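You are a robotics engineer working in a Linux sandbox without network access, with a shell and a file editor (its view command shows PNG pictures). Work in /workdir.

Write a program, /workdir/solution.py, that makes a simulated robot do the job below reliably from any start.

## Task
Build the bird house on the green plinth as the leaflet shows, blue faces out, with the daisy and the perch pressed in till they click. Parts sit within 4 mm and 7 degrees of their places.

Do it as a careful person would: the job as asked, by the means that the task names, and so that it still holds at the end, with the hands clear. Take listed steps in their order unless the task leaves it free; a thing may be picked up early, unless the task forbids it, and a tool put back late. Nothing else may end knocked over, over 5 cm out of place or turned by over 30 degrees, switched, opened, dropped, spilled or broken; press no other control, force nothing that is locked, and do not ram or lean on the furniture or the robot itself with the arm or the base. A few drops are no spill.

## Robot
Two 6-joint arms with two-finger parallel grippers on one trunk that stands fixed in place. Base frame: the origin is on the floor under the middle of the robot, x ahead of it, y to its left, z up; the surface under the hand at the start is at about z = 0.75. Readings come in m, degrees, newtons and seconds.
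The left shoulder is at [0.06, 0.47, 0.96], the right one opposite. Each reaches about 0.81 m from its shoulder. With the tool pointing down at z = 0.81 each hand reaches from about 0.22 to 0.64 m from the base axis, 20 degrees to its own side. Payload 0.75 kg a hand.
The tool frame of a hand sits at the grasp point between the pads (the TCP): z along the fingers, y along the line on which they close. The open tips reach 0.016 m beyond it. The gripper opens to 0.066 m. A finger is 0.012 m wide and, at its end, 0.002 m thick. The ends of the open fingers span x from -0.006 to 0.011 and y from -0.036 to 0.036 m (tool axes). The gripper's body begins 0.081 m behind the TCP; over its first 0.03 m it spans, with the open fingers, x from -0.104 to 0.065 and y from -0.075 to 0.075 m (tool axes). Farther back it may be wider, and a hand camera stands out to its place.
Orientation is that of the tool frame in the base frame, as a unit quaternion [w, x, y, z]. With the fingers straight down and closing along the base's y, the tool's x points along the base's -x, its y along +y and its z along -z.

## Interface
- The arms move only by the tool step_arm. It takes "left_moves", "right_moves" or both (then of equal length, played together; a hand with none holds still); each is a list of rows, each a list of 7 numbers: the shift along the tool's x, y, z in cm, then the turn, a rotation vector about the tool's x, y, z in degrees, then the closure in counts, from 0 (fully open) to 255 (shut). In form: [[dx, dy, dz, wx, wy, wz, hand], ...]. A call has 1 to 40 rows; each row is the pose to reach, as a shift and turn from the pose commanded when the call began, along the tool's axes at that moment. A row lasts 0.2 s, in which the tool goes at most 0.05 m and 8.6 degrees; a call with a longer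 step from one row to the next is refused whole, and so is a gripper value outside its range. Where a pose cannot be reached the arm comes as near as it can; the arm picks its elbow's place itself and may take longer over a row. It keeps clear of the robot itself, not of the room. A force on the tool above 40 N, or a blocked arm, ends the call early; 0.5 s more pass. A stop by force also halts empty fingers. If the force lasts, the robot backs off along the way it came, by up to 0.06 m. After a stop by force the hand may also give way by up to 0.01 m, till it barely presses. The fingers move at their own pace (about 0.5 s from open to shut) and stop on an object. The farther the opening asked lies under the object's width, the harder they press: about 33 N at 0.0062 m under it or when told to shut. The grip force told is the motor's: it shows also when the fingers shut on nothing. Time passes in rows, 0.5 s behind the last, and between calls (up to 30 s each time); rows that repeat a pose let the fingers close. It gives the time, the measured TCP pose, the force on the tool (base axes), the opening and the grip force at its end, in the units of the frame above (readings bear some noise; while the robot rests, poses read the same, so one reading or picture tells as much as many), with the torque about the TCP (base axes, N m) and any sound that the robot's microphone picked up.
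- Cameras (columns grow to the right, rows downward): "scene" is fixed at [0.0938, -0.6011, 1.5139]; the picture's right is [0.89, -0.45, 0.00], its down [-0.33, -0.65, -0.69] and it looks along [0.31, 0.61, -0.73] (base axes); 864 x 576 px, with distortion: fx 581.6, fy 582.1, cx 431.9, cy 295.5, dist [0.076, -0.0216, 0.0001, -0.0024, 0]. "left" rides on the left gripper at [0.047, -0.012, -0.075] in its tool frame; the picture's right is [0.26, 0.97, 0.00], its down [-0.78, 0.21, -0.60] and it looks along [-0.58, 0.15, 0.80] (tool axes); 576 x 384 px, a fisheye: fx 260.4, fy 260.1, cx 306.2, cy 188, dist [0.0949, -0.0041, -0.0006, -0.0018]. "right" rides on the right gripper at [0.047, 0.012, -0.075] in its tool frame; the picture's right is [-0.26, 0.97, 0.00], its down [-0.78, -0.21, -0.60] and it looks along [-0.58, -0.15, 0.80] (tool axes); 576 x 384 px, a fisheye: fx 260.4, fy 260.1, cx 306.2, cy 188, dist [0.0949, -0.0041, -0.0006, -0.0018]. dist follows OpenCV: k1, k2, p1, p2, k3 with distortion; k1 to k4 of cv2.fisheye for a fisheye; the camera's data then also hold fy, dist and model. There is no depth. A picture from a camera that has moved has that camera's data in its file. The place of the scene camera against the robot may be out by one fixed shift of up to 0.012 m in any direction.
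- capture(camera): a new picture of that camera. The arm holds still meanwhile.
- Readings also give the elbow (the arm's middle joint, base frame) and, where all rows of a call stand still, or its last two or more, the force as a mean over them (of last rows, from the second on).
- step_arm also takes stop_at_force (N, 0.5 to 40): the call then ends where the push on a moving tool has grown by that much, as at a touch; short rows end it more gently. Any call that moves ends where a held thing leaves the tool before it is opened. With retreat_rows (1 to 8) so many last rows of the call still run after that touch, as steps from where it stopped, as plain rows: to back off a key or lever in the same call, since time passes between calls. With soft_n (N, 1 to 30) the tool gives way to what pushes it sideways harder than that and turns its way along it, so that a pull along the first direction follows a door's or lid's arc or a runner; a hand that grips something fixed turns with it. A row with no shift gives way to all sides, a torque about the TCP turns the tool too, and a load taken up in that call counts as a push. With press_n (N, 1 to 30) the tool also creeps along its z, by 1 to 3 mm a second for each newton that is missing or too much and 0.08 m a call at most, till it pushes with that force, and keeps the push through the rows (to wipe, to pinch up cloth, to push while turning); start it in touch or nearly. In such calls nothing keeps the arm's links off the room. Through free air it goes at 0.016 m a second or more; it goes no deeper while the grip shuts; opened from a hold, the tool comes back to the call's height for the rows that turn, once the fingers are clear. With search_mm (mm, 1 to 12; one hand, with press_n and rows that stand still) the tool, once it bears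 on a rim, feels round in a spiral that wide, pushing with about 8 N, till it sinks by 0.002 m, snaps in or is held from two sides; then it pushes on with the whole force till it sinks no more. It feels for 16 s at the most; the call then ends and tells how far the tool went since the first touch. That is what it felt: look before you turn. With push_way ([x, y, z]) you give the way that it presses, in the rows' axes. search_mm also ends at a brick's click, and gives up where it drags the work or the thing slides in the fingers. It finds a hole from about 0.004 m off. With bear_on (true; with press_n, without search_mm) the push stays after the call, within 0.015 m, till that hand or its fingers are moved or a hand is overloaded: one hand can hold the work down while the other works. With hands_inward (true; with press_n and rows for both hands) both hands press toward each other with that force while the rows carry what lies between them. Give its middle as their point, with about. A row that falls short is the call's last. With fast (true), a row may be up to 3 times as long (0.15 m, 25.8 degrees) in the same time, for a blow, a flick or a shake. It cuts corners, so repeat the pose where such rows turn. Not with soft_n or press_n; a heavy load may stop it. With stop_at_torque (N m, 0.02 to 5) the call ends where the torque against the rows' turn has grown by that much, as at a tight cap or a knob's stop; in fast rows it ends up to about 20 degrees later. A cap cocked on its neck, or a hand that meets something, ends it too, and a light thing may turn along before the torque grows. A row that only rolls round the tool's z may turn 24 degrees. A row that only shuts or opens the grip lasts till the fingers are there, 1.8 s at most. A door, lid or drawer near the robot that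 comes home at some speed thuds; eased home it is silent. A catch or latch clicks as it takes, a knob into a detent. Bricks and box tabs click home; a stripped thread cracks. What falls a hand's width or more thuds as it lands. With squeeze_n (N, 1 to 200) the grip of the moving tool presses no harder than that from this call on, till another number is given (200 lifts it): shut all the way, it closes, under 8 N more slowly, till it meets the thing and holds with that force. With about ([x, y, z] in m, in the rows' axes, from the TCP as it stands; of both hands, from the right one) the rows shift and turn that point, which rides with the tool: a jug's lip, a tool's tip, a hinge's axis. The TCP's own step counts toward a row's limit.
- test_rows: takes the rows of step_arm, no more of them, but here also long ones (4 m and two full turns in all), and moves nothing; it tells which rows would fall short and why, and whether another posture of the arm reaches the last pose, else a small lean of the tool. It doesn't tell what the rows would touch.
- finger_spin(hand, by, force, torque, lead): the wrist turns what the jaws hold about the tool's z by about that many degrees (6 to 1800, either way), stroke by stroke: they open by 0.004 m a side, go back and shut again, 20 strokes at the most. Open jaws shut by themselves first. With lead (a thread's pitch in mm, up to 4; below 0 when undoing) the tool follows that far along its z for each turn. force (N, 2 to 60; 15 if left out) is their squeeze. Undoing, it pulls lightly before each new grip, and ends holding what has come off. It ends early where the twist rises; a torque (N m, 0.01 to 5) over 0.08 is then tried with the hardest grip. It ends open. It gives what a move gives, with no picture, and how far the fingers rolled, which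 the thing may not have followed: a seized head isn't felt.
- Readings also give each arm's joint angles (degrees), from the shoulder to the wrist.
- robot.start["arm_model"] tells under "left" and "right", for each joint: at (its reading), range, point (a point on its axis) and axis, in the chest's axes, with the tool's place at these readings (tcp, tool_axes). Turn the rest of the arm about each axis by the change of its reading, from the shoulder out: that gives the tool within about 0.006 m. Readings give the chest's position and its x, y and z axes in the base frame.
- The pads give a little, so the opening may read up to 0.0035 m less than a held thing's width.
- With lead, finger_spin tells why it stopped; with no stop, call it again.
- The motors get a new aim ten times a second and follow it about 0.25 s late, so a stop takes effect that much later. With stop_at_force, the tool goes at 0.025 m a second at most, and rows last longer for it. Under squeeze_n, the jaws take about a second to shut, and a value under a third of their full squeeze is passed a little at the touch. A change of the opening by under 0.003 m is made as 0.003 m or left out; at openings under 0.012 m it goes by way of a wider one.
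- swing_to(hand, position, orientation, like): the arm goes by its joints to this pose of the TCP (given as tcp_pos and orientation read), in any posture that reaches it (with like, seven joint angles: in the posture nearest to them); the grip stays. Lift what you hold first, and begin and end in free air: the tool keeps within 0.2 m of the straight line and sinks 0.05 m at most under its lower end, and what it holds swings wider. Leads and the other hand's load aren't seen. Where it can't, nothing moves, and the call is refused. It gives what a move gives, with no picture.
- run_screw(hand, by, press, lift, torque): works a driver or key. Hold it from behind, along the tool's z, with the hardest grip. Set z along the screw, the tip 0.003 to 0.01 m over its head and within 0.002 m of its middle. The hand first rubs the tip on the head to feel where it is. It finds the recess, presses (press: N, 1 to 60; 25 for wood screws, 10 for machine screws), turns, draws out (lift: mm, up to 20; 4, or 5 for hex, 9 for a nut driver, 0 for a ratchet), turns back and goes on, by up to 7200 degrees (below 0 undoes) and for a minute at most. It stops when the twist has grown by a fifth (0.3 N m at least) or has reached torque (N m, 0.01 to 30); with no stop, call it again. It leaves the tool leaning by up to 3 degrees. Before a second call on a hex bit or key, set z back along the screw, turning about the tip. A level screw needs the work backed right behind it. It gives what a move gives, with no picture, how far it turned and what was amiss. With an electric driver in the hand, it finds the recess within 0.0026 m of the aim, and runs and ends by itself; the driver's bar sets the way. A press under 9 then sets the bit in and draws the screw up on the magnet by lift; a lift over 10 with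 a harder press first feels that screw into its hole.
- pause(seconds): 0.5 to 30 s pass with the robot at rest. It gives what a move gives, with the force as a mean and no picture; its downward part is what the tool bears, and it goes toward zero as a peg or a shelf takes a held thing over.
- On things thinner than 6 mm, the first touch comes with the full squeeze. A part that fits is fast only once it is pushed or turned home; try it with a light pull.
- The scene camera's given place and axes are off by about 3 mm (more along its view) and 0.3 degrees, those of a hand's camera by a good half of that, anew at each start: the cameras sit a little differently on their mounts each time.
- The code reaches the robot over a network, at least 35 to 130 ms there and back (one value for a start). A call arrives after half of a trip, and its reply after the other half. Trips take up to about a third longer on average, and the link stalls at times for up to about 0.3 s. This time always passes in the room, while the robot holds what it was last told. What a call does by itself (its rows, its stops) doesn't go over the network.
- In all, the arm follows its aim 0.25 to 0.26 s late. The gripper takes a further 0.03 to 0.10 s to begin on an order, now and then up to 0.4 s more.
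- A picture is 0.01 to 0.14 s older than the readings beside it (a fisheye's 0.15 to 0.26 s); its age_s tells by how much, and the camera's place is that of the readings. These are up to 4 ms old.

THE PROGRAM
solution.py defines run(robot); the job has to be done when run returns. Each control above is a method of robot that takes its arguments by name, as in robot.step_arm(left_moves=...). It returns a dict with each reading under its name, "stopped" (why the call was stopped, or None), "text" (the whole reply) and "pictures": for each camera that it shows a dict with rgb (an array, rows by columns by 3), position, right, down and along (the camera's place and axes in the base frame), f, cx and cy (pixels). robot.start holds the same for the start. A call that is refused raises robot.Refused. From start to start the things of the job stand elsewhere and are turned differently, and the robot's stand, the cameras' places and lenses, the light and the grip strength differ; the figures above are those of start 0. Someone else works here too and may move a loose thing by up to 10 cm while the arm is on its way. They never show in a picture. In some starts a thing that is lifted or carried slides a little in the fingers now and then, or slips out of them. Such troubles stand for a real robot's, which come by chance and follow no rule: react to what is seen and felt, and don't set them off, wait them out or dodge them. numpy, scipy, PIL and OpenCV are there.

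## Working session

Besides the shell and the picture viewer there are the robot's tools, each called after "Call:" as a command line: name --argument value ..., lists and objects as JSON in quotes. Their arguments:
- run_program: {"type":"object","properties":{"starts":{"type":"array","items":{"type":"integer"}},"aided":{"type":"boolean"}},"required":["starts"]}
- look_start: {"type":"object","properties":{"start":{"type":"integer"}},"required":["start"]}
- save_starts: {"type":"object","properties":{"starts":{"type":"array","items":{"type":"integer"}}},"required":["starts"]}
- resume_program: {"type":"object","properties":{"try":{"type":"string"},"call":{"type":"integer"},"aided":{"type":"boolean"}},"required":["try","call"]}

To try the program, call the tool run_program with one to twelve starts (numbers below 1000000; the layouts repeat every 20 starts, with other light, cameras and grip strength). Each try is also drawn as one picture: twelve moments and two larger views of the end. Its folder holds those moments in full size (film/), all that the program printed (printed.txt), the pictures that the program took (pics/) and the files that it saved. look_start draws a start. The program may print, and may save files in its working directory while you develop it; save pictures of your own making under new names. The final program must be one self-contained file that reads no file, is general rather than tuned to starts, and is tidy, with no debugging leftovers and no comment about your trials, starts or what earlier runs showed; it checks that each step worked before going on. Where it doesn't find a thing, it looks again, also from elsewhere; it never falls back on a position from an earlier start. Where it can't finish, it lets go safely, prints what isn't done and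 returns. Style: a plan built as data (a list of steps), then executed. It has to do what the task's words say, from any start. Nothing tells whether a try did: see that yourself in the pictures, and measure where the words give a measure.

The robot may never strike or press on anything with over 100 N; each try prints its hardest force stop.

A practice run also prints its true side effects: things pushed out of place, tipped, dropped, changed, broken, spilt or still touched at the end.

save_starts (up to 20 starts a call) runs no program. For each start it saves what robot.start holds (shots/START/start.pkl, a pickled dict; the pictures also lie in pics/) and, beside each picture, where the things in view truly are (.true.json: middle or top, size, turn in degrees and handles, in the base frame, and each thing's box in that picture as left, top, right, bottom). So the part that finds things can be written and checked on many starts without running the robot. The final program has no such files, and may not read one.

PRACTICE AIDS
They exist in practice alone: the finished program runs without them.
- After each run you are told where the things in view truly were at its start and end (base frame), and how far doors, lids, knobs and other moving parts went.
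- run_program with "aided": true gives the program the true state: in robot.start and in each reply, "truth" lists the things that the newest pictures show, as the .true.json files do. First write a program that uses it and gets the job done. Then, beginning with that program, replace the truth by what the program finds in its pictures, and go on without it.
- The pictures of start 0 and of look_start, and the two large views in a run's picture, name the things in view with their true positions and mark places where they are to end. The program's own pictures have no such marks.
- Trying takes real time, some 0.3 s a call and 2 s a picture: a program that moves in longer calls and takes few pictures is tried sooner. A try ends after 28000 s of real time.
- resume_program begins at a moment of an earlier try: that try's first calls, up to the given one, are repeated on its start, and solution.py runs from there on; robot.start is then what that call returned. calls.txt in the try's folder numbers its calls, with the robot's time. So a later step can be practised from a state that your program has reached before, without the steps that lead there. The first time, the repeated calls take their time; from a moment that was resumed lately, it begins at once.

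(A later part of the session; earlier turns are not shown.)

```bash
cd /workdir; cat src/76_grips* src/80_fitting*
```

```text
# ------------------------------------------------------------------------------------ choosing grips

STANDOFFS = np.array([0.045, 0.06, 0.075, 0.09])
BRUSH = -2 * MM
# Costs: of passing a part to the other hand, and of trying again by a grip that has failed.
HAND_OVER, SETBACK = 3.0, 4.0
SNAPPING = ("perch", "daisy")
TIP = np.array([4, 0, 11]) * MM
NOTCH = turn(Z, 22.5 * DEG)[:3, 0]
HALVES = QUARTERS[::2]
SYMMETRIES = {"fence": HALVES, "roof": HALVES, "daisy": turn(Z, np.arange(8) * 45 * DEG), "perch": turn(Z, np.arange(24) * 15 * DEG)}


@dataclass
class Grip:
    """A hand's pose in a part's frame and the part's width there, or a stack of such.

    With the opening the fingers clear the part, and backed by the standoff they are free of it.
    """
    pose: np.ndarray
    width: np.ndarray
    opening: np.ndarray
    standoff: np.ndarray
    cost: np.ndarray

    def __getitem__(self, index):
        return Grip(*(field[index] for field in vars(self).values()))

    def backed(self, way):
        return self.pose @ shift(np.multiply.outer(way, -Z))

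    def alike(self, kind):
        """The grips that a part's symmetry makes of this one, along a last axis."""
        poses = SYMMETRIES.get(kind, SAME[None]) @ self.pose[..., None, :, :]
        return Grip(poses, *(np.multiply.outer(v, np.ones(poses.shape[-3])) for v in list(vars(self).values())[1:]))


def pinches(width, closing, approach, points, leans, cost=0.0, pad=PAD, slack=14):
    """The fields of the grips that put the pads on points (mm), leaning about the line on which they close."""
    found = []
    for point, lean, y in product(points, leans, (closing, -closing)):
        z = turn(closing, lean * DEG)[:3, :3] @ approach
        T = pose(np.c_[np.cross(y, z), y, z], np.array(point) * MM) @ shift(-pad)
        found.append((T, width * MM, min((width + slack) * MM, WIDEST), STANDOFFS[0], cost))
    return found


def workable(kind, found):
    """The grips in which only the pads come near the part: a row for each, with those that are alike."""
    grips, part = Grip(*map(np.array, zip(*found))), [(SHAPES[kind], SAME)]

    def finger_gaps(way):
        across = np.outer(grips.opening / 2, Y)
        return clearance([(finger, grips.backed(way) @ shift(side * across)) for finger, side in zip(FINGERS, (1, -1))], part)

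    grips.standoff = STANDOFFS[sum(finger_gaps(way) < 12 * MM for way in STANDOFFS[:-1])]
    palms = [(draw_palm(side), grips.pose) for side in (1, -1)]
    return grips[(finger_gaps(0) > 1.5 * MM) & (clearance(palms, part) > 6 * MM)].alike(kind)


def panel_grips(top, sides):
    found = pinches(6, Y, -Z, top, range(-75, 76, 15))
    for side in (1, -1):
        found += pinches(6, Y, -side * X, [(side * x, 0, z) for x, z in sides], range(-40, 41, 20), 0.5)
    return found


GABLE_GRIPS = panel_grips([(0, 0, 132), (22, 0, 112), (-22, 0, 112)], [(28, 40), (28, 70)])
GRIPS = {kind: workable(kind, found) for kind, found in {
    "post": [grip for axis in (X, Y) for z, cost in ((50, 0), (75, 0.1), (100, 0.6))
             for grip in pinches(22, axis, -Z, [(0, 0, z)], range(-105, 106, 15), cost)],
    "wall": panel_grips([(0, 0, 80), (18, 0, 82), (-18, 0, 82)], [(28, 35), (28, 60)]),
    "plain gable": GABLE_GRIPS,
    "drilled gable": GABLE_GRIPS,
    "fence": pinches(6, Y, -Z, [(x, 0, 46) for x in (-24, -8, 8, 24)], range(-70, 71, 10), slack=10)[::2]
             + pinches(60, X, -Z, [(0, 0, 44)], range(-90, 91, 10), 1.5)[::2],
    "daisy": pinches(49, NOTCH, -Z, [(0, 0, 14.5)], range(-60, 61, 10), 0, TIP, 12)[::2]
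             + pinches(49, NOTCH, Z, [(0, 0, 7.5)], (-20, 0, 20), 0, TIP, 12)[::2],
    "perch": pinches(11.2, X, -Z, [(0, 0, 18), (0, 0, 27)], range(-120, -39, 10), 0, TIP, 8)
             + pinches(16, X, -Z, [(0, 0, 42)], range(-120, 1, 15), 1.5, TIP, 7)
             + pinches(49, Z, -Y, [(0, 0, 24.5)], [0], 1.5, TIP, 8),
    "roof": [grip for y, cost in ((0, 0), (18, 0.6), (36, 2))
             for grip in pinches(14, X, -Z, [(0, y, 92)], range(-75, 76, 15), cost, TIP)],
}.items()}


def rising(T, *heights):
    """A part's poses as it moves along its own z."""
    return T @ shift(np.outer(heights, Z))


def lifting(part):
    return shift(np.outer([0.002, 0.03], Z)) @ part.pose()


def holding_costs(fixtures, arm, grips, track):
    """What it costs to take or leave a part at the first pose of a track, and to move it along the track."""
    flat = grips[grips.width > 0]
    coming = [track[0] @ flat.backed(way) for way in (flat.standoff, flat.standoff / 2)]
    joints = arm.linkage.solve(np.array([*coming, *(T @ flat.pose for T in track)]))
    steps = np.nan_to_num(np.abs(np.diff(joints, axis=0)), nan=np.pi).max((0, 2))
    costs = np.where(steps < 50 * DEG, strain(joints).max(0) + 2 * steps, np.inf)
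    gaps = np.full(len(costs), FAR)
    for stage in np.roll(joints, -2, 0):
        able = np.nonzero(np.isfinite(costs) & (gaps > BRUSH))[0]
        gaps[able] = np.minimum(gaps[able], Passage(arm, fixtures, flat.opening[able]).gaps(stage[able]))
    tightness = 4 * np.exp(-gaps.clip(BRUSH) / 0.004) + 2 * np.exp(-gaps.clip(BRUSH) / 0.0012)
    return np.where(gaps > BRUSH, costs + tightness, np.inf).reshape(grips.width.shape)


def taking_costs(giver, given, taker, grips, needs):
    """What it costs to take a part out of a hand by each grip, added to the needs of its row."""
    held = [giver.linkage.hand_pieces(given.backed(way), given.opening) for way in (0, 0.02)]
    gaps = np.where(needs[:, None] < needs.min() + 4, FAR, 0 * grips.width)
    for share, pieces in ((0, held[0]), (0.4, held[0]), (1, held[0]), (0, held[1])):
        able = gaps > 4 * MM
        hands = taker.linkage.hand_pieces(grips[able].backed(share * grips.standoff[able]), grips.opening[able])
        gaps[able] = np.minimum(gaps[able], clearance(hands, pieces, 4 * MM))
    return HAND_OVER + needs[:, None] + np.where(gaps > 4 * MM, 6 * np.exp(-gaps.clip(0) / 0.008), np.inf)


def meeting(scene, part, arms, grips):
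    """The cost and pose of a part in the air where two arms can have it by their grips."""
    dice, count = scene.dice, 6000
    places = dice.uniform([0.32, -0.15, 0.9], [0.48, 0.15, 1.15], (count, 3))
    poses = pose(Rotation.random(count, dice).as_matrix(), places) @ shift(-part.shape.middle)
    joints = np.array([[arm.linkage.solve(poses @ grip.backed(way)) for way in (0, grip.standoff)] for arm, grip in zip(arms, grips)])
    steps = np.nan_to_num(np.abs(joints[:, 0] - joints[:, 1]), nan=np.pi).max((0, 2))
    costs = strain(joints).max(1).sum(0) + np.where(steps < 30 * DEG, 2 * steps, np.inf)
    costs += 4 * (places[:, 2] - 1) + 8 * part.shape.size * (1 - poses[:, 2, 2])
    best, fixtures = np.argsort(costs)[:min(40, np.isfinite(costs).sum())], scene.fixtures(part)
    for arm, grip, stages in zip(arms, grips, joints):
        for stage in stages:
            best = best[Passage(arm, fixtures, grip.opening, (part.shape, inverse(grip.pose))).gaps(stage[best]) > 0.022]
    return (costs[best[0]], poses[best[0]]) if len(best) else (np.inf, None)


@dataclass
class Way:
    """How a part gets to its seat: one arm holds it so, and may have to pass it to the other."""
    cost: float
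    part: Thing = None
    arm: Arm = None
    grip: Grip = None
    next_grip: Grip = None
    meeting: np.ndarray = None
    symmetry: np.ndarray = None


def cheaper(*ways):
    return min(ways, key=lambda way: way.cost)


def fitting_costs(scene, arm, part, grips, track):
    """What it costs to fit a part by each grip. A push fit needs more room, and an arm that pushes along its reach."""
    costs = holding_costs(scene.fixtures(part), arm, grips, track) + grips.cost
    reach = unit((track[0, :3, 3] - arm.linkage.shoulder) * [1, 1, 0])
    return 2 * costs + 12 * (1 + reach @ track[0, :3, 2]) ** 2 if part.kind in SNAPPING else costs


def seating_needs(scene, part, track):
    """For each arm, the cost of fitting a part by each row of its grips."""
    return {arm: fitting_costs(scene, arm, part, GRIPS[part.kind], track).min(1) for arm in scene.arms}


def passing(scene, offers, needs, best):
    """The best of a given way and those that go on from offers by a hand-over. Needs are each arm's costs by rows of grips."""
    for offer in sorted(offers, key=lambda offer: offer.cost + needs[scene.other(offer.arm)].min())[:40]:
        grips, taker = GRIPS[offer.part.kind], scene.other(offer.arm)
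        if offer.cost + HAND_OVER + needs[taker].min() >= best.cost - 1.5:
            break
        costs = offer.cost + taking_costs(offer.arm, offer.grip, taker, grips, needs[taker])
        for index in np.c_[np.unravel_index(np.argsort(costs, None)[:8], costs.shape)]:
            cost, grip = costs[tuple(index)], grips[tuple(index)]
            if cost < best.cost - 1:
                awkward, T = meeting(scene, offer.part, (offer.arm, taker), (offer.grip, grip))
                best = cheaper(best, replace(offer, cost=cost + awkward / 2, next_grip=grip, meeting=T))
    return best


def with_hand_overs(scene, offers, needs, best):
    """The best of a given way, those with one hand-over, and those where the other hand gives the part back."""
    best = passing(scene, offers, needs, best)
    if offers and best.cost > cheaper(*offers).cost + 3 * HAND_OVER + 3:
        grips, arm = GRIPS[offers[0].part.kind], cheaper(*offers).arm
        helper = scene.other(arm)
        back = [taking_costs(helper, grips[row, 0], arm, grips, needs[arm]).min() for row in range(len(grips.width))]
        best = passing(scene, offers, {arm: needs[arm] + np.inf, helper: back + grips.cost[:, 0] / 2 + 1}, best)
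    return best


def way_from_hand(scene, arm, track):
    """The best way for a held part to get to the seat where a track begins."""
    part = arm.load
    offer = Way(0, part, arm, replace(arm.grip, pose=inverse(part.local)))
    alike = offer.grip.alike(part.kind)
    costs = fitting_costs(scene, arm, part, alike, track)
    direct = replace(offer, cost=costs.min(), symmetry=alike.pose[costs.argmin()] @ part.local)
    if direct.cost < 3 * HAND_OVER:
        return direct
    return with_hand_overs(scene, [offer], seating_needs(scene, part, track), direct)


def way_from_table(scene, parts, track):
    """The best way for one of several like parts to get to the seat where a track begins."""
    grips, best, offers = GRIPS[parts[0].kind], Way(np.inf), []
    needs = seating_needs(scene, parts[0], track)
    for part, arm in product(parts, scene.arms):
        costs = holding_costs(scene.fixtures(part), arm, grips, lifting(part))
        for index in zip(*np.nonzero(np.isfinite(costs))):
            best = cheaper(best, Way(costs[index] + needs[arm][index[0]], part, arm, grips[index]))
            offers.append(Way(costs[index] + grips.cost[index] / 2, part, arm, grips[index]))
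    return with_hand_overs(scene, offers, needs, best)
# ------------------------------------------------------------------------------------ fitting parts
# The arms are less exact than the fits. So a part goes in tilted, one corner first: that corner is
# pushed into the opening's corner, and the part is then wiggled upright.

@dataclass
class Fit:
    """How a kind of part enters its opening. Pairs are along the part's x and y, in millimetres and degrees."""
    depth: float
    corner: tuple
    tilt: tuple
    inset: tuple
    sink: float
    wiggle: float
    sideways: float = 1.0
    grooved: bool = False


FITS = {
    "post": Fit(20, (11, 11), (8, 8), (3.5, 3.5), 2.6, 2),
    "wall": Fit(95, (43, 3), (0, 12), (0, 2.2), 1.0, 1, grooved=True),
    "plain gable": Fit(95, (43, 3), (3, 12), (1, 2.2), 1.0, 1, grooved=True),
    "drilled gable": Fit(95, (43, 3), (3, 12), (1, 2.2), 1.0, 1, grooved=True),
    "fence": Fit(20, (30, 3), (5, 12), (3, 2.2), 0.9, 1.5),
    "perch": Fit(5, (2.8, 2.8), (9, 9), (2.7, 2.7), 3, 3, 2),
    "daisy": Fit(5, (9.2, 9.2), (5, 5), (2.7, 2.7), 3.5, 3, 2),
    "roof": Fit(6, (50, 50), (0, 0), (0, 0), 5, 0.5),
}


def measure(scene, arm, seat, part):
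    """Looks anew at the house, a seat's base and a part, with both cameras."""
    plinth, = scene.all("plinth")
    for thing in [plinth, *(thing for thing in scene.things if thing.parent is plinth)]:
        thing.unsettle()
    if part is arm.load:
        part.unsettle(np.clip(length(part.local[:3, 3] - PAD) / 0.05, 0.3, 1))
    photos = scene.observe(scene.arms, [seat.base, part])
    for thing in (seat.base, part):
        if not shown(photos, thing):
            raise Missing(thing)


@dataclass
class Seat:
    """Where a part belongs on another thing."""
    base: Thing
    local: np.ndarray

    def pose(self):
        return self.base.pose() @ self.local

    def error(self, part):
        """How far a part's middle is from its place here, and by what angle it is turned."""
        T = self.pose()
        if part.kind in SNAPPING:
            return apart(T, part.pose())[0], length(T[:3, 2] - part.pose()[:3, 2])
        ways, angles = apart(T @ SYMMETRIES.get(part.kind, SAME[None]), part.pose(), part.shape.middle)
        return ways[angles.argmin()], angles.min()

    def withdraw(self, arm):
        """Draws a held part straight back if it is in this seat or close before it."""
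        place, clear = (inverse(self.pose()) @ arm.load.pose())[:3, 3], FITS[arm.load.kind].depth * MM + 0.025
        if length(place[:2]) < 0.02 and -0.02 < place[2] < clear - 0.005:
            arm.move(shift((clear - place[2]) * self.pose()[:3, 2]) @ arm.hand.pose(), 0.008)


class Entry:
    """The way of a held part into its seat, by one of its corners. Heights count from the seat."""

    def __init__(self, arm, seat, sides):
        self.arm, self.part, self.seat = arm, arm.load, seat
        self.fit = fit = FITS[self.part.kind]
        self.sides, self.rim = np.array([*sides, 0]), fit.depth * MM
        self.corner, self.inset = (self.sides * [*pair, 0] * MM for pair in (fit.corner, fit.inset))
        self.tilt = self.sides * [*fit.tilt, 0] * DEG
        # Posts give way to a push along a panel, and its far edge would then miss its groove.
        self.firm = Y if fit.grooved else X + Y

    def target(self, height, tilt=0.0, inset=0.0, yaw=0.0):
        return (self.seat.pose() @ shift(height * Z - inset * self.inset)
                @ turn(np.cross(Z, tilt * self.tilt), 1, self.corner) @ turn(Z, yaw * DEG, self.corner))

    def heights(self):
        """How high the leading corner and the opposite one are."""
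        return carry(inverse(self.target(0)) @ self.part.pose(), np.array([self.corner, -self.corner]))[:, 2]

    def offset(self):
        """How far the part's end is off the opening's axis."""
        return length((inverse(self.target(0)) @ self.part.pose())[:2, 3])

    def inside(self):
        return self.heights().max() < self.rim - 1.5 * MM and self.offset() < (8 if self.fit.grooved else 6) * MM

    def joints(self, poses):
        return self.arm.linkage.solve(np.array(poses) @ inverse(self.part.local))

    def postures(self):
        return self.joints([self.target(self.rim + 0.015, 1, 1), self.target(self.rim, 1),
                            self.target(self.rim), self.target(self.rim / 2), self.target(0)])

    def press(self, poses, sideways, down):
        force = self.firm * np.sign(self.tilt) * sideways - down * Z
        self.arm.press(poses, self.target(0)[:3, :3] @ force)

    def wiggle(self, start, end, tilts, sideways, down):
        yaws = self.fit.wiggle * np.array([0.5, 1, 0.5, -0.3, -1, -0.5, 0.3, 0])
        heights, tilts = np.linspace(start, end, 9)[1:], np.linspace(*tilts, 9)[1:]
        self.press([self.target(h, tilt * self.firm, 0, yaw) for h, tilt, yaw in zip(heights, tilts, yaws)], sideways, down)

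    def hover(self):
        arm, grip = self.arm, inverse(self.part.local)
        if self.heights().min() < self.rim + 3 * MM:
            rise = self.target(0)[:3, 2] * (self.rim + 6 * MM - self.heights().min())
            arm.move(shift(rise) @ arm.hand.pose(), 0.005)
        arm.move(self.target(self.rim + 4 * MM, 1, 1) @ grip, 0.005, 1.2 * MM, carry(self.part.local, self.corner[None])[0])

    def enter(self):
        floor = self.rim - self.fit.sink * MM
        for down in (1, 3, 5):
            self.press(between(self.part.pose(), self.target(floor, 1, 1), 3), 0, down)
            if self.heights()[0] < floor + 0.6 * MM:
                break
        if self.fit.grooved:
            self.press(between(self.part.pose(), self.target(floor, Y, Y - X), 4), 0, 1)
        for tilts in ((1, 1), (1, 0.66), (0.66, 0.33), (0.33, 0), (0, 0)):
            floor = max(0, min(floor, self.heights()[0] - MM))
            self.wiggle(floor, floor, tilts, self.fit.sideways, 1)

    def rock(self):
        """Leans a panel to and fro with its posts, so that an edge that rides on a groove's lip drops in."""
        height = self.heights().mean()
        leans = np.array([1, 2, 3, 3, 2, 0.5, -1, -2, -3, -3, -2, -1, 0]) * DEG
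        self.press([self.target(height) @ turn(X, lean, -(height + 0.012) * Z) for lean in leans], 0, 0)

    def push_down(self, end):
        stalls = 0
        while self.heights()[0] > end + 0.8 * MM and stalls < 3:
            height = self.heights()[0]
            step = min(height - end, np.clip(0.7 * (self.rim - height), 0.003, 0.012))
            if stalls:
                self.wiggle(height, height - min(step, 0.003), (0, 0), 0, 1 + 3 * stalls)
            else:
                self.press([self.target(h) for h in np.linspace(height, height - step, 4)[1:]], 0, 2)
            stalls = stalls + 1 if height - self.heights()[0] < 0.3 * min(step, 0.004) else 0

    def push_home(self):
        if self.fit.grooved:
            self.push_down(0.038)
            self.rock()
        self.push_down(0)
        self.arm.ease()


def entries(scene, arm, seat):
    """The ways by which the held part can go in, the handiest first.

    A round part leads with its upper rim: the gable then rides up on it and centres itself.
    """
    options = [(sides, 0) for sides in product((1, -1), repeat=2)]
    if arm.load.kind in SNAPPING:
        up = np.arctan2(*seat.pose()[2, 1::-1]) / DEG
        options = [(arc(0, 0, np.sqrt(2), [up + angle])[0], abs(angle) / 30) for angle in (0, 20, -20, 60, -60, 120, -120, 180)]
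    room, ways = Passage(arm, scene.fixtures(), arm.opening), []
    for sides, cost in options:
        postures = (way := Entry(arm, seat, sides)).postures()
        ways.append((cost + strain(postures).max() + 4 * np.exp(-room.gaps(postures[:2]).min().clip(-0.1) / 0.004), way))
    ways.sort(key=lambda way: way[0])
    if ways[0][0] > 50:
        raise Trouble(f"the {arm.load.kind} cannot be tilted over its place")
    return [way for cost, way in ways if cost < ways[0][0] + 1.5]


def approach(scene, entry):
    """Brings the held part before its opening."""
    if entry.offset() > 0.012 or entry.heights().min() > entry.rim + 0.03:
        scene.go(entry.arm, entry.joints([entry.target(entry.rim + 0.02, 1, 1)])[0])


def swept(ways):
    """The room that the working arm needs for these entries."""
    arm = ways[0].arm
    room = [piece for way in ways for joints in way.postures() for piece in arm.linkage.pieces(joints, arm.grip.opening)[:5]]
    return room + [(arm.load.shape, ways[0].target(height)) for height in (0, ways[0].rim + 0.015)]


def watch(scene, ways, before):
    """Brings the free hand's camera to the opening, out of the working arm's way, and looks."""
    entry, arm = ways[0], ways[0].arm
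    corners = level(rectangle(0, 0, *np.multiply(entry.fit.corner, 2) + 2), -1) * MM
    places = carry(np.array([entry.target(entry.rim + 3 * MM), entry.part.pose()]), corners).reshape(-1, 3)
    distance = 0.11 + 2 * length(entry.corner)
    before.append(scene.face(scene.other(arm), places.mean(0), distance, [entry.part], before, places, swept(ways), steep=0))
    measure(scene, arm, entry.seat, entry.part)


def insert(scene, arm, seat):
    """Works the held part into its seat on the plinth.

    A part that sticks deep in is let go, to be taken anew: a pull on it would lift the house.
    """
    before = []
    approach(scene, entries(scene, arm, seat)[0])
    for attempt in range(10):
        if attempt % 3 == 0:
            watch(scene, entries(scene, arm, seat), before)
        ways = entries(scene, arm, seat)
        entry = ways[attempt % len(ways)]
        stuck = entry.inside() and attempt and attempt % 2 == 0
        if stuck and entry.heights().max() < entry.rim - 0.025:
            return
        if stuck or not entry.inside():
            entry.hover()
            entry.enter()
            arm.ease()
            measure(scene, arm, seat, arm.load)
        if entry.inside():
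            entry.push_home()
            measure(scene, arm, seat, arm.load)
            if max(entry.heights().mean(), entry.offset()) < (3.8 if attempt else 3) * MM:
                return
    raise Trouble(f"the {arm.load.kind} does not go in")


def leave(scene, arm, seat):
    """Lets go of a part in its seat, and sees that it stays."""
    part = arm.load
    M = inverse(seat.pose()) @ part.pose()
    spin, fall = (heading(M), 0) if part.kind in SNAPPING else (0, max(M[2, 3] - 2 * MM, 0) / 2)
    part.put(seat.base, seat.pose() @ shift(fall * Z) @ turn(Z, spin), spread([0.5, 0.5, 0.5 + fall / MM], [0.7, 0.7, 3 if spin else 0.7]))
    let_go(arm)
    measure(scene, arm, seat, part)
```

```bash
cd /workdir; cat src/78_handling* src/82_pressing* src/85_recovery* src/90_plan*
```

```text
# ----------------------------------------------------------------------------------- handling parts

def sight_of(scene, arm, part):
    """Takes a picture that has to show a part about where it is thought to be."""
    if not shown(scene.observe([arm], [part]), part):
        raise Missing(part)


def pinch(scene, arm, part, grip):
    """Closes in on a part, correcting by sight, and shuts the fingers on it."""
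    scene.open_hand(arm, grip.opening)
    scene.go(arm, arm.linkage.solve(part.pose() @ grip.backed(grip.standoff)))
    for way, within in ((0.022, 2 * MM), (0, 1.2 * MM)):
        sight_of(scene, arm, part)
        arm.move(part.pose() @ grip.backed(way), 0.01, within)
    arm.grip = replace(grip, cost=0.0)
    arm.set_opening(0)
    if abs(arm.opening + PAD_GIVE - grip.width) > 2.5 * MM:
        raise Missing(part)


def load(arm, part):
    """Notes that a part now goes with a hand, midway between the pads."""
    part.put(arm.hand, part.pose(), spread(1.5, 2), arm.hand.pose())
    arm.load = part


def let_go(arm):
    """Takes the strain out of the arm, opens the fingers and backs away."""
    arm.ease()
    arm.set_opening(arm.grip.opening)
    way, arm.load, arm.grip = arm.grip.standoff, None, None
    arm.move(arm.hand.pose() @ shift(-way * Z), 0.01)


def take(scene, arm, part, grip):
    scene.park(scene.other(arm))
    pinch(scene, arm, part, grip)
    part.origin = part.pose()
    load(arm, part)


def pick_up(scene, way):
    take(scene, way.arm, way.part, way.grip)
    way.arm.move(shift(0.03 * Z) @ way.arm.hand.pose(), 0.008)
    sight_of(scene, way.arm, way.part)


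def hand_over(scene, way):
    giver, taker, part = way.arm, scene.other(way.arm), way.part
    scene.go(giver, giver.linkage.solve(way.meeting @ inverse(part.local)))
    pinch(scene, taker, part, way.next_grip)
    load(taker, part)
    let_go(giver)
    sight_of(scene, taker, part)
    scene.park(giver)
# ---------------------------------------------------------------------------------------- push fits
# The house is too light to stand against the push. So the free hand takes a gable by its top, bears
# down on it and pushes back.

PUSHES = range(6, 31, 3)


def counter(push):
    """The force of the steadying hand against a push."""
    return -24 * Z - 0.45 * push


def steadying(scene, ways):
    """A gable, and a grip by which the free hand can hold it while the other works on these entries.

    The robot keeps the arms' commands apart, and these lie well beyond the hands when they push.
    """
    arm, holder, hole = ways[0].arm, scene.other(ways[0].arm), ways[0].target(0)
    push, joints = -24 * hole[:3, 2], ways[0].joints([hole])[0]
    give = arm.give(joints, push, hole[:3, 3])
    reserved = [piece for share in (0, 0.5, 1) for piece in arm.linkage.pieces(joints + share * give, arm.opening)[:5]]
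    needed, options = swept(ways), []
    for gable in scene.all("drilled gable") + scene.all("plain gable"):
        grips = GRIPS[gable.kind]
        costs = holding_costs(scene.fixtures(gable), holder, grips, gable.pose()[None]) + grips.cost
        for index in zip(*np.nonzero(np.isfinite(costs))):
            grip = grips[index]
            hands = gable.pose() @ rising(grip.pose, 0, -grip.standoff)
            joints = holder.linkage.solve(hands)
            pushing = joints[0] + holder.give(joints[0], counter(push), hands[0, :3, 3])
            if Passage(holder, needed, grip.opening).gaps(joints).min() > 0.01:
                gap = Passage(holder, reserved, grip.width).gaps(np.array([joints[0], pushing])).min()
                options.append((costs[index] + 6 * np.exp(-gap / 0.012), gable, grip))
    if not options:
        raise Trouble(f"the {holder.name} hand finds no place to hold the house")
    return min(options, key=lambda option: option[0])[1:]


def press_home(scene, entry):
    """Pushes harder step by step, till the part clicks or skids."""
    arm, holder, heard = entry.arm, scene.other(entry.arm), scene.clicks
    way, start = -entry.target(0)[:3, 2], entry.part.pose()

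    def push(force):
        holder.bear(counter(force * way))
        arm.press([entry.part.pose() @ shift(-MM * Z)] * 2, force * way)

    for force in PUSHES:
        push(force)
        moved = (inverse(start) @ entry.part.pose())[:3, 3]
        if scene.clicks > heard or moved[2] < -0.022 or length(moved[:2]) > 0.005:
            break
    push(force / 3)


def try_entry(scene, entry):
    """Brings the part into its hole and presses, while the other hand holds the house."""
    arm, holder, (plinth,) = entry.arm, scene.other(entry.arm), scene.all("plinth")
    holder.bear(counter(-PUSHES[0] * entry.target(0)[:3, 2]))
    measure(scene, arm, entry.seat, entry.part)
    stand = holder.hand.pose() @ shift(PAD)
    with suppress(Trouble):
        entry.hover()
        entry.enter()
        if entry.offset() < 6 * MM:
            press_home(scene, entry)
    arm.ease()
    slid = (holder.hand.pose() @ shift(PAD) - stand)[:3, 3] * [1, 1, 0]
    plinth.put(scene.table, shift(slid) @ plinth.pose(), SLIDE)


def press_in(scene, arm, seat):
    """Presses the held part into its hole in the gable till it is heard to click."""
    before, heard = [], scene.clicks
    approach(scene, entries(scene, arm, seat)[0])
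    for _ in range(2):
        for _ in range(2):
            watch(scene, entries(scene, arm, seat), before)
        ways = entries(scene, arm, seat)
        ways[0].hover()
        pinch(scene, scene.other(arm), *steadying(scene, ways))
        for entry in (ways * 3)[:3]:
            if scene.clicks == heard:
                try_entry(scene, entry)
        let_go(scene.other(arm))
        if scene.clicks > heard:
            return
    raise Trouble(f"the {arm.load.kind} does not click in")
# ------------------------------------------------------------------------------------ after a mishap

def is_there(scene, thing):
    """Whether a thing shows near its place, seen from several sides."""
    thing.unsettle(2)
    photos = look_round(scene, thing.middle(), 0.12 + 1.5 * thing.shape.size, 3, [thing], doubtful=[thing])
    return sum(photo.shows(thing) for photo in photos) >= 2


def hunt(scene, thing, centre, reach):
    """Searches for a thing, with all that sits in it, and keeps the arms above wherever it may be."""
    riders = scene.riders(thing)
    laden = thing.shape.joined([(rider.shape, inverse(thing.pose()) @ rider.pose()) for rider in riders])
    side = 2 * (reach + thing.shape.size) / MM
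    room = Shape(500).block(rectangle(*centre[:2] / MM, side, side), 0, 10 + laden.skin[:, 2].max() / MM).done()
    scene.unseen = [(room, scene.table.pose())]
    for rider in riders:
        rider.known = False
    try:
        locate(scene, thing, centre, reach, shape=laden)
    finally:
        scene.unseen = []
    for rider in riders:
        rider.known = True


def find_again(scene, thing):
    """Finds a thing that has been moved, alone or with what it sits in."""
    if thing.known and is_there(scene, thing):
        return
    for base in thing.bases()[:1]:
        if not is_there(scene, base):
            hunt(scene, base, base.middle(), 0.13)
        if thing.known and is_there(scene, thing):
            return
    if thing.kind not in SNAPPING or not thing.bases():
        hunt(scene, thing, thing.middle(), 0.13)


def find_in_hand(scene, arm):
    """Looks from all sides at a part that has slid in the fingers."""
    part, before = arm.load, []
    for doubt in (2, 5, 10):
        part.unsettle(doubt)
        before.append(scene.face(scene.other(arm), part.middle(), 0.1 + part.shape.size, [part], before, steep=0))
        if all(photo.shows(part) for photo in scene.observe(scene.arms, [part])):
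            return


def recover(scene, trouble):
    """Frees the hands of what they should not hold, and finds what has moved or fallen."""
    for arm in scene.arms:
        if arm.load and arm.empty():
            part, arm.load, arm.grip = arm.load, None, None
            part.put(scene.table, part.pose(), spread(1, 1))
            part.known = False
        elif arm.grip and not arm.load:
            let_go(arm)
    lost = [trouble.thing] if isinstance(trouble, Missing) else []
    for thing in dict.fromkeys(lost + [thing for thing in scene.things if thing.parent and not thing.known]):
        holders = [arm for arm in scene.arms if arm.load is thing]
        if holders:
            find_in_hand(scene, holders[0])
        else:
            find_again(scene, thing)


def stand_back(scene):
    """Puts down what is still held, where it was taken from if that can be reached, and draws both hands away."""
    for arm in scene.arms:
        if arm.load:
            with suppress(*MISHAPS):
                scene.go(arm, arm.linkage.solve(shift(0.03 * Z) @ arm.load.origin @ inverse(arm.load.local)))
            with suppress(*MISHAPS):
                arm.send(arm.line(shift((TABLE_HEIGHT - arm.load.middle()[2]) * Z) @ arm.hand.pose()), stop_at_force=8)
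        with suppress(*MISHAPS):
            if arm.grip:
                let_go(arm)
    for arm in scene.arms * 2:
        with suppress(*MISHAPS):
            scene.park(arm)
# ------------------------------------------------------------------------------------------ the job

@dataclass(eq=False)
class Chore:
    """A step that prepares the work."""
    name: str
    work: object

    def holds(self, scene):
        return True

    def do(self, scene):
        self.work(scene)


@dataclass(eq=False)
class Mount:
    """A step that brings a part of some kind to its place on a base, by some way of fitting."""
    kind: str
    base: str
    place: np.ndarray
    fitting: object

    @property
    def name(self):
        return f"fit a {self.kind} to the {self.base}"

    def seat(self, scene):
        return Seat(scene.all(self.base)[0], self.place)

    def occupant(self, scene, way, angle):
        """The part that is in the seat, within a distance and an angle."""
        seat = self.seat(scene)
        parts = [part for part in scene.all(self.kind) if part.known and part.parent is seat.base]
        return next((part for part in parts if np.less(seat.error(part), (way, angle)).all()), None)

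    def holds(self, scene):
        return self.occupant(scene, 3.2 * MM, 5.5 * DEG) is not None

    def fetch(self, scene, seat):
        """Gets a part into the hand that will fit it. One that is partly in its seat is taken there."""
        depth, grips = FITS[self.kind].depth * MM, GRIPS[self.kind]
        track, part = rising(seat.pose(), 0, depth / 2, depth + 0.012), self.occupant(scene, depth + 0.01, 12 * DEG)
        if part and not scene.holder():
            costs = np.array([holding_costs(scene.fixtures(part), arm, grips, part.pose()[None]) for arm in scene.arms]) + grips.cost
            side, *index = np.unravel_index(costs.argmin(), costs.shape)
            if costs.min() == np.inf:
                raise Trouble(f"no hand can get at the {self.kind}")
            take(scene, scene.arms[side], part, grips[tuple(index)])
        elif not scene.holder():
            fitted = [step.occupant(scene, 0.02, 12 * DEG) for step in PLAN if isinstance(step, Mount)]
            way = way_from_table(scene, [part for part in scene.all(self.kind) if part not in fitted], track)
            if way.part is None:
                raise Trouble(f"no hand can take the {self.kind}")
            pick_up(scene, way)
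        for _ in range(5):
            way = way_from_hand(scene, scene.holder(), track)
            if way.cost == np.inf:
                break
            if way.next_grip is None:
                return way
            seat.withdraw(way.arm)
            hand_over(scene, way)
        raise Trouble(f"the hands find no grip that suits the {self.kind}")

    def do(self, scene):
        seat, part = self.seat(scene), self.occupant(scene, 0.02, 12 * DEG)
        if part and is_there(scene, part) and (self.holds(scene) or self.kind in SNAPPING):
            return
        way = self.fetch(scene, seat)
        seat.local = seat.local @ way.symmetry
        way.arm.grip.cost += SETBACK
        self.fitting(scene, way.arm, seat)
        leave(scene, way.arm, seat)


PLAN = [
    Chore("find the parts", survey),
    Chore("turn the plinth", turn_plinth),
    *(Mount(kind, "plinth", place, insert) for kind, place in FRAMEWORK),
    Mount("perch", "drilled gable", PERCH_HOLE, press_in),
    Mount("daisy", "drilled gable", DAISY_HOLE, press_in),
    *(Mount("fence", "plinth", at(*slot, 6), insert) for slot in SLOTS),
    Mount("roof", "plinth", at(0, 15, 108.5), insert),
]
TRIES = 6


def execute(scene, done):
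    """Works through the plan. A step is tried anew if it fails, or if its part is later seen out of place."""
    tries, step = dict.fromkeys(PLAN, 0), None
    while left := [step for step in PLAN if step not in done or (tries[step] < TRIES and not step.holds(scene))]:
        step = step if step and scene.holder() else left[0]
        if tries[step] == TRIES:
            return
        tries[step] += 1
        try:
            step.do(scene)
            done.add(step)
        except MISHAPS as trouble:
            print(f"{step.name}: {trouble}")
            for _ in range(3):
                try:
                    recover(scene, trouble)
                    break
                except MISHAPS as again:
                    print(f"while recovering: {again}")


def run(robot):
    scene, done = Scene(robot), set()
    try:
        execute(scene, done)
    finally:
        stand_back(scene)
    left = [step.name for step in PLAN if step not in done or not step.holds(scene)]
    print(f"Not done: {'; '.join(left)}." if left else "The bird house is built.")
```

```bash
cd /workdir; cat src/60_arm* src/70_scene*
```

```text
# ------------------------------------------------------------------------------------ moving an arm

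JOINT_STIFFNESS = np.array([66, 280, 280, 62, 140, 50])
FRICTION_LAG = np.array([0.11, 0.28, 0.13, 0.11, 0.11, 0.14]) * DEG
LAG_PER_TORQUE = 0.068 * DEG
SAG_PER_TORQUE = np.array([0, 0.145, 0.125, 0.75, 0.2, 0]) * DEG
MODEL_ERROR = spread(0.7, 0.15)
LONGEST_LEAD = 0.064
PAD_GIVE = 1.1 * MM
PAD = np.array([3, 0, 6]) * MM


class Arm:
    """One arm: its readings, its command, and the estimated frames of its hand and camera.

    The joints are springs with friction. Commands lead the way by what the friction holds back, and
    lie beyond the wanted pose by what it takes to push.
    """

    def __init__(self, scene, name):
        self.scene, self.name, belief, start = scene, name, scene.belief, scene.robot.start
        self.linkage = Linkage(belief, np.add(start["arm_model"][name]["point"][1], start["chest position"]))
        self.hand = Frame(belief, self.linkage, SAME, MODEL_ERROR)
        self.cast = None
        self.lens = View(start["pictures"][name], np.zeros(2))
        self.closure = 0
        self.load, self.grip = None, None
        self.adrift = True
        self.trim = np.zeros(6)
        self.note(start)
        self.command = self.reading
        mount = inverse(self.reading) @ camera_reading(start["pictures"][name])
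        self.camera = Frame(belief, self.hand, mount, spread([1.2, 1.2, 2.2], 0.2))

    def note(self, reply):
        """Takes in a reply's readings. What was learnt of the hand's local error fades as it travels."""
        before, self.reply = self.linkage.read, reply
        self.reading = pose(Rotation.from_quat(np.roll(reply[f"{self.name}_orientation"], -1)).as_matrix(),
                            reply[f"{self.name}_tcp_pos"])
        self.opening, self.force = reply[f"{self.name}_width"], np.array(reply[f"{self.name}_ft_force"])
        self.linkage.note(self.reading)
        travel = length(self.linkage.read - before)
        kept = np.exp(-travel / (40 * DEG)) * (0.97 if travel > 0.3 * DEG else 0.998)
        self.trim *= kept ** 2
        self.hand.local = motion(kept * twist(self.hand.local))
        self.hand.fade(kept)
        self.hand.loosen(MODEL_ERROR * np.sqrt(1 - kept ** 2))

    def joints(self):
        return self.linkage.solve(self.hand.pose())

    def empty(self):
        return self.opening < 2 * MM

    def pieces(self):
        return self.linkage.pieces(self.joints(), self.opening)

    def anchor(self):
        """Makes the commanded pose a known one; rows count from it. In a tight spot that has to wait."""
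        self.command, self.adrift = self.linkage.tool(self.holding(self.linkage.read)), True
        quaternion = np.roll(Rotation.from_matrix(self.command[:3, :3]).as_quat(), 1)
        with suppress(Trouble):
            self.scene.call("swing_to", hand=self.name, position=self.command[:3, 3].tolist(),
                            orientation=quaternion.tolist(), like=self.reply[f"{self.name}_joint angles"])
            self.adrift = False

    def send(self, aims, **options):
        """Commands joint angles, a row each, with rows added where the steps are too long."""
        if not np.isfinite(aims).all():
            raise Trouble(f"the {self.name} arm does not reach that far")
        poses = [self.command]
        for T in self.linkage.tool(np.array(aims)):
            way, angle = apart(poses[-1], T)
            poses += list(between(poses[-1], T, int(max(way / 0.048, angle / (8.4 * DEG))) + 1))
        for chunk in np.array_split(poses[1:], (len(poses) + 19) // 21):
            steps = twist(inverse(self.command) @ chunk)
            rows = np.c_[steps[:, :3] * 100, steps[:, 3:] / DEG].tolist()
            self.scene.call("step_arm", **{f"{self.name}_moves": [[*row, self.closure] for row in rows]}, **options)
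            self.command = chunk[-1]
            if self.reply["stopped"] or "out of reach" in self.reply["text"]:
                reason = self.reply["stopped"] or "out of reach"
                for arm in self.scene.arms:
                    arm.anchor()
                raise Trouble(f"the {self.name} arm was held up: {reason}")
            if self.load and self.empty():
                raise Trouble(f"the {self.load.kind} slipped out of the fingers")

    def to_readings(self, joints):
        """What the joints will read when they truly stand so."""
        joints = self.linkage.solve(self.linkage.tool(joints) @ inverse(self.hand.local))
        return joints - self.linkage.excess(joints - self.linkage.excess(joints))

    def holding(self, readings):
        """The command that holds the joints at these readings."""
        return readings - SAG_PER_TORQUE * self.linkage.weight(readings) + self.trim

    def give(self, joints, force, point):
        """How far the command has to lie beyond the joints for a force at a point."""
        give = self.linkage.screws(joints).T @ np.r_[force, np.cross(point, force)] / JOINT_STIFFNESS
        most = LONGEST_LEAD / max(0.56, length((point - self.linkage.shoulder)[:2]))
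        return give.clip(-most, most)

    def follow(self, joints, push=0.0, relax=True):
        """Goes through true joint angles, a row each, and comes to rest. A push is given as from give."""
        wanted = self.to_readings(joints)
        lag, aims = np.zeros(6), []
        for q, step in zip(wanted, np.diff(wanted, axis=0, prepend=[self.linkage.read])):
            most = FRICTION_LAG + LAG_PER_TORQUE * np.abs(self.linkage.weight(q))
            lag = np.clip(lag + 12 * step, -most, most)
            aims.append(self.holding(q) + lag)
        aims = np.array(aims) + push
        self.send([*aims, aims[-1], aims[-1], *([self.holding(wanted[-1])] if relax else [])])
        return wanted[-1] - self.linkage.read

    def line(self, T, step=0.015):
        """True joint angles along the straight way to a hand pose."""
        way, angle = apart(self.hand.pose(), T)
        return self.linkage.solve(between(self.hand.pose(), T, int(max(way, angle * 0.15) / step) + 1))

    def move(self, T, step=0.015, within=np.inf, point=PAD):
        """Goes straight to a hand pose, and corrects until a point of the hand is near enough or meets something."""
        free, left = self.force, self.follow(self.line(T, step))
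        for _ in range(4):
            short, = carry(T, point[None]) - carry(self.hand.pose(), point[None])
            if length(short) < within:
                break
            if (free - self.force) @ unit(short) > 10:
                return self.ease()
            self.trim += 0.7 * np.clip(left, -0.4 * DEG, 0.4 * DEG)
            left = self.follow(self.line(T))

    def press(self, poses, force):
        """Moves the load through poses, pushing with a force at its foot."""
        joints = self.linkage.solve(np.array(poses) @ inverse(self.load.local))
        pushes = [self.give(q, force, T[:3, 3]) for q, T in zip(joints, poses)]
        self.follow(joints, np.array(pushes), relax=False)

    def bear(self, force):
        """Pushes with the pads from where the hand is."""
        joints = self.joints()
        self.follow(np.array([joints] * 2), self.give(joints, force, carry(self.hand.pose(), PAD[None])[0]), relax=False)

    def ease(self):
        """Stops pushing: the command goes to where the arm is."""
        self.send([self.holding(self.linkage.read)] * 2)

    def set_opening(self, opening):
        self.closure = int(np.clip(round(255 * (1 - opening / WIDEST)), 0, 255))
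        self.send([self.linkage.solve(self.command)] * 4)
# --------------------------------------------------------------------------------------- the scene

PARKED = np.array([0, -32, 128, 0, 70, 0]) * DEG
# Things whose shape is only roughly drawn, and how near to them parts are sought.
ROUGH = {"leaflet": 0.016, "lamp": 0.004}
SIGHT = unit(np.array([0, -0.33, 1]))
LEVEL = np.array([1, 1, 0.01, 0.01, 0.01, 1])
# How far a touch moves a thing: in the fingers, on the table, and in a seat or rack.
SLIP = spread([1, 0.2, 1], [0.35, 1.5, 0.35])
SLIDE = spread(1.5, 0.7) * LEVEL
PLAY = spread([0.15, 0.15, 0.6], [0.4, 0.4, 0.3])


class Thing(Frame):
    def __init__(self, belief, kind):
        super().__init__(belief)
        self.kind, self.shape = kind, SHAPES[kind]
        self.known, self.origin = False, None

    def put(self, parent, T, deviations, axes=None):
        super().put(parent, T, deviations, axes)
        self.known = True

    def middle(self):
        return carry(self.pose(), self.shape.middle[None])[0]

    def bases(self):
        """The things that this one sits in, from the lowest up."""
        return [*self.parent.bases(), self.parent] if isinstance(self.parent, Thing) else []

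    def unsettle(self, times=1.0):
        """Allows for what a touch may have done."""
        if isinstance(self.parent.parent, Linkage):
            self.loosen(times * SLIP, self.parent.pose() @ shift(PAD))
        elif self.bases():
            self.loosen(times * PLAY)
        else:
            self.loosen(times * (spread(1, 1) if self.kind in RESTS else SLIDE))
        if self.kind == "daisy":
            self.loosen(times * spread(0, [0, 0, 2]))


class Photo:
    """A view that is kept for later, with the posture that it was taken in."""

    def __init__(self, scene, arm, view):
        self.arm, self.view, self.read = arm, view, arm.linkage.read
        self.matches = {}
        eye = inverse(arm.camera.pose())
        self.hands = [(shape, eye @ T, grown) for shape, T, grown in scene.hands_in_sight(arm, arm.hand.pose())]

    def shows(self, thing):
        return bool(self.matches.get(thing) and self.matches[thing].good)

    def sight(self, screens):
        linkage = self.arm.linkage
        eye = inverse(linkage.tool(self.read + linkage.excess(self.read)) @ self.arm.camera.local)
        return self.view, eye, [(shape, eye @ T, grown) for shape, T, grown in screens] + self.hands


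def shown(photos, thing):
    """Whether pictures bear out a thing's pose: one does, and the others do not speak against it."""
    matches = [photo.matches[thing] for photo in photos if photo.matches.get(thing)]
    return any(match.good for match in matches) and sum(match.edges * (match.edge_share - 0.42) for match in matches) > 0


class Scene:
    """The arms and the things on the table, as far as the pictures have shown them."""

    def __init__(self, robot):
        self.robot, self.belief = robot, Belief()
        self.arms = [Arm(self, name) for name in ("left", "right")]
        self.table = Frame(self.belief, None, shift(TABLE_HEIGHT * Z), spread([0, 0, 2], 0))
        self.things = []
        self.unseen = [(UNSEEN, SAME)]
        self.dice = np.random.default_rng(0)
        self.clicks = 0

    def call(self, control, **arguments):
        try:
            reply = getattr(self.robot, control)(**arguments)
        except self.robot.Refused as refusal:
            raise Trouble(f"the robot refused a move: {refusal}") from refusal
        self.clicks += any(sound in str(reply.get("heard")) for sound in ("click", "snap"))
        for arm in self.arms:
            arm.note(reply)

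    def add(self, kind):
        self.things.append(Thing(self.belief, kind))
        return self.things[-1]

    def all(self, kind):
        return [thing for thing in self.things if thing.kind == kind]

    def riders(self, base):
        """The things that sit in another, or in one of those."""
        near = [thing for thing in self.things if thing.parent is base]
        return near + [rider for thing in near for rider in self.riders(thing)]

    def other(self, arm):
        return self.arms[arm is self.arms[0]]

    def holder(self):
        return next((arm for arm in self.arms if arm.load), None)

    def fixtures(self, *left_out):
        """What stands on the table, and the table itself."""
        return [(thing.shape, thing.pose()) for thing in self.things if thing.known and thing not in left_out
                and not any(thing is arm.load for arm in self.arms)] + [(TABLE, self.table.pose())] + self.unseen

    def passage(self, arm, *left_out):
        other = self.other(arm)
        carried = [(other.load.shape, other.load.pose())] if other.load not in (None, *left_out) else []
        return Passage(arm, self.fixtures(*left_out) + other.pieces() + carried, arm.opening,
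                       arm.load and (arm.load.shape, arm.load.local))

    def go(self, arm, joints):
        way = self.passage(arm).route(arm.joints(), joints, self.dice)
        if way is None:
            raise Trouble(f"the {arm.name} arm has no clear way")
        arm.follow(way)
        if arm.adrift:
            arm.anchor()
            arm.move(arm.linkage.tool(joints))

    def park(self, arm):
        if length(arm.joints() - PARKED) > 5 * DEG:
            self.go(arm, PARKED)

    def open_hand(self, arm, opening=WIDEST):
        """Sets the opening of an empty hand, which first gets out of a tight spot."""
        room = Passage(arm, self.passage(arm).obstacles, np.linspace(0, WIDEST, 6))
        if room.gaps(np.tile(arm.joints(), (6, 1))).min() < 0.01:
            self.park(arm)
        arm.set_opening(opening)

    def in_sight(self, *left_out):
        """The known things as screens: (shape, pose, by how much it is grown)."""
        return [(thing.shape, thing.pose(), -0.3 * MM) for thing in self.things if thing.known and thing not in left_out]

    def hands_in_sight(self, arm, hand):
        fingers = [(shape, T, 0.7 * MM) for shape, T in arm.linkage.hand_pieces(hand, arm.opening)[1:]]
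        return fingers + [(shape, T, 1.5 * MM) for shape, T in self.other(arm).pieces()]

    def screens(self, arm, thing, hand=None):
        """Everything that may hide a thing from an arm's camera, now or from another pose of the hand."""
        hand = arm.hand.pose() if hand is None else hand
        screens = self.in_sight(thing, arm.load) + self.hands_in_sight(arm, hand)
        if arm.load not in (None, thing):
            screens.append((arm.load.shape, hand @ arm.load.local, -0.3 * MM))
        eye = inverse(hand @ arm.camera.local)
        return [(shape, eye @ T, grown) for shape, T, grown in screens]

    def face(self, arm, point, distance, things=(), before=(), places=None, reserved=(), steep=1.5):
        """Brings a camera to where it sees things or places about a point well, in a direction unlike those before.

        The arm stays out of reserved room, which is given as (shape, pose) pairs.
        """
        if arm.closure and not arm.grip:
            self.open_hand(arm)
        count, dice = 4000, self.dice
        toward = unit(dice.normal(size=(count, 3)) * [1, 1, 0.6] - 1.2 * Z)
        across = unit(np.cross(toward, dice.normal(size=(count, 3))))
        eyes = pose(np.stack([across, np.cross(toward, across), toward], -1),
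                    point - toward * distance * dice.uniform(0.9, 1.25, (count, 1)))
        sights = unit(SIGHT + dice.normal(size=(count, 3)) * [0.15, 0.05, 0])
        joints = arm.linkage.solve(eyes @ turn(np.cross(sights, Z)) @ inverse(arm.camera.local))
        cost = strain(joints) + 0.25 * length(joints - arm.joints()) + steep * toward[:, 2]
        cost += sum(3 * np.exp((toward @ direction - 1) / 0.08) for direction in before)
        best = np.argsort(cost)[:min(300, np.isfinite(cost).sum())]
        best = best[self.passage(arm).gaps(joints[best]) > 0.025]
        best = best[Passage(arm, reserved, arm.opening).gaps(joints[best]) > 0.02][:30]
        for i, thing in product(best, things):
            hand = arm.linkage.tool(joints[i])
            M = inverse(hand @ arm.camera.local) @ thing.pose()
            seen = arm.lens.outline(thing.shape, M, self.screens(arm, thing, hand), gap=8)[0]
            cost[i] -= 1.5 * np.log(3 + np.exp(-length(carry(thing.pose(), seen) - point) / 0.1).sum())
        for i in () if places is None else best:
            hand = arm.linkage.tool(joints[i])
            seen = arm.lens.visible(carry(inverse(hand @ arm.camera.local), places), self.screens(arm, None, hand))
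            cost[i] -= 5 * seen.mean()
        for i in best[np.argsort(cost[best])][:3]:
            way = self.passage(arm).route(arm.joints(), joints[i], dice)
            if way is not None:
                arm.follow(way)
                return toward[i]
        if distance < 0.4:
            return self.face(arm, point, 1.3 * distance, things, before, places, reserved, steep)
        raise Trouble(f"the {arm.name} camera finds no place to look from")

    def observe(self, arms, doubtful=()):
        """Takes a picture with each arm and tracks all things of exact shape. The doubtful are sought more widely."""
        self.call("pause", seconds=1)
        photos = [Photo(self, arm, View(self.robot.capture(camera=arm.name)["pictures"][arm.name], arm.cast)) for arm in arms]
        doubtful = [each for thing in doubtful for each in (*thing.bases(), thing)]
        for thing in dict.fromkeys(doubtful + self.things):
            if thing.known and thing.kind not in ROUGH:
                if thing in doubtful:
                    self.seek(photos, thing)
                for photo in photos:
                    if thing not in photo.matches:
                        self.learn(photo, thing, self.match(photo, thing))
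        return photos

    def seek(self, photos, thing):
        """Doubts a thing's place more and more till it shows plainly. Keeps the best fit and the doubt that it took."""
        sure, fits = self.belief.covariance, []
        shaky = [thing] + [base for base in thing.bases() if not shown(photos, base)]
        for penalty, doubt in enumerate((0, 3, 8)):
            self.belief.covariance = sure.copy()
            for each in shaky:
                each.unsettle(doubt)
            matches = [(photo, match) for photo in photos if (match := self.match(photo, thing))]
            fits += [(match.score - penalty, photo, match, self.belief.covariance) for photo, match in matches if match.good]
            if sum(match.edges * (0.65 - match.edge_share) for _, match in matches) < 3:
                break
        self.belief.covariance = sure
        if fits:
            _, photo, match, self.belief.covariance = max(fits, key=lambda fit: fit[0])
            self.learn(photo, thing, match)

    def match(self, photo, thing):
        """Fits a thing near where it is expected."""
        view, shape = photo.view, thing.shape
        expected, _, covariance = self.belief.relation(photo.arm.camera, thing)
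        screens, gap = self.screens(photo.arm, thing), 2 if shape.round else 4
        points = view.outline(shape, expected, screens, 2 * gap)[0]
        if len(points) < 8:
            return None
        covariance = covariance + np.diag(spread(0.02, 0.01) ** 2)

        def guesses(count):
            return expected @ motion(self.dice.multivariate_normal(np.zeros(6), covariance, count))

        blur, starts = np.percentile(length(view.project(carry(guesses(40), points)).std(0)), 80), [expected]
        if blur > 2.5:
            starts += [*shortlist(shape, guesses(int(min(200 * blur, 5000)) + 500), [(view, SAME, screens)], 4, 0.003 + 0.04 * shape.size)]
        reaches = (5, 3.5, 2.5, 2) if blur > 1.2 else (3, 2)
        return max((view.fit(shape, M, expected, covariance, screens, reaches, gap) for M in starts), key=lambda match: match.score)

    def learn(self, photo, thing, match):
        photo.matches[thing] = match
        if match and match.good:
            self.belief.update(photo.arm.camera, thing, match.pose, match.information, match.gradient)
```

```bash
cd /workdir; cat tmp/g.sh; . tmp/g.sh; g 048_start75 860 1100 | head -120; cat dev/full.py | head -120
```

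```text
g () { python3 - "$@" <<'P'
import sys,re
f,a,b=sys.argv[1:4]; n=0
for l in open(f'/workdir/runs/{f}/out.txt'):
    m=re.search(r'\[(\d+)\]',l); n=int(m[1]) if m else n
    if int(a)<=n<=int(b) and ' pic' not in l and 'way_from' not in l: print(re.sub(r' +',' ',l.rstrip()).replace('[ ','[')[:140])
P
}
[863] seen [1.2 -0.7 -10.1][-0.4 -0.4 0.5] slip [-0.3 -0.1 0.4][0. -0.2 -0. ] plinth [-0.2 0.1 0.1]
[867] push_home [-0. -3.5 -11.2][-0.7 0.3 0.1]
[870] seen [0.5 -1.2 -11.3][-0.5 0.3 0.5] slip [-0.2 -0. 0.4][0.2 -0. 0. ] plinth [1.2 1.8 -0.3]
!!! [870] 2132s the fence does not go in
 [870] 2132s recover
=== [870] 2132s step 12 fit a fence to the plinth cpu 183
!!! [870] 2133s the hands find no grip that suits the fence
 [870] 2133s recover
=== [870] 2133s step 12 fit a fence to the plinth cpu 184
!!! [870] 2134s the hands find no grip that suits the fence
 [870] 2134s recover
=== [870] 2134s step 12 fit a fence to the plinth cpu 185
!!! [870] 2135s the hands find no grip that suits the fence
 [870] 2135s recover
=== [870] 2135s step 12 fit a fence to the plinth cpu 185
!!! [870] 2135s the hands find no grip that suits the fence
 [870] 2135s recover
=== [870] 2135s step 12 fit a fence to the plinth cpu 186
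from dbg import *
STATE,STOP_=None,99
def run(robot): whole(robot,STATE,STOP_)
```

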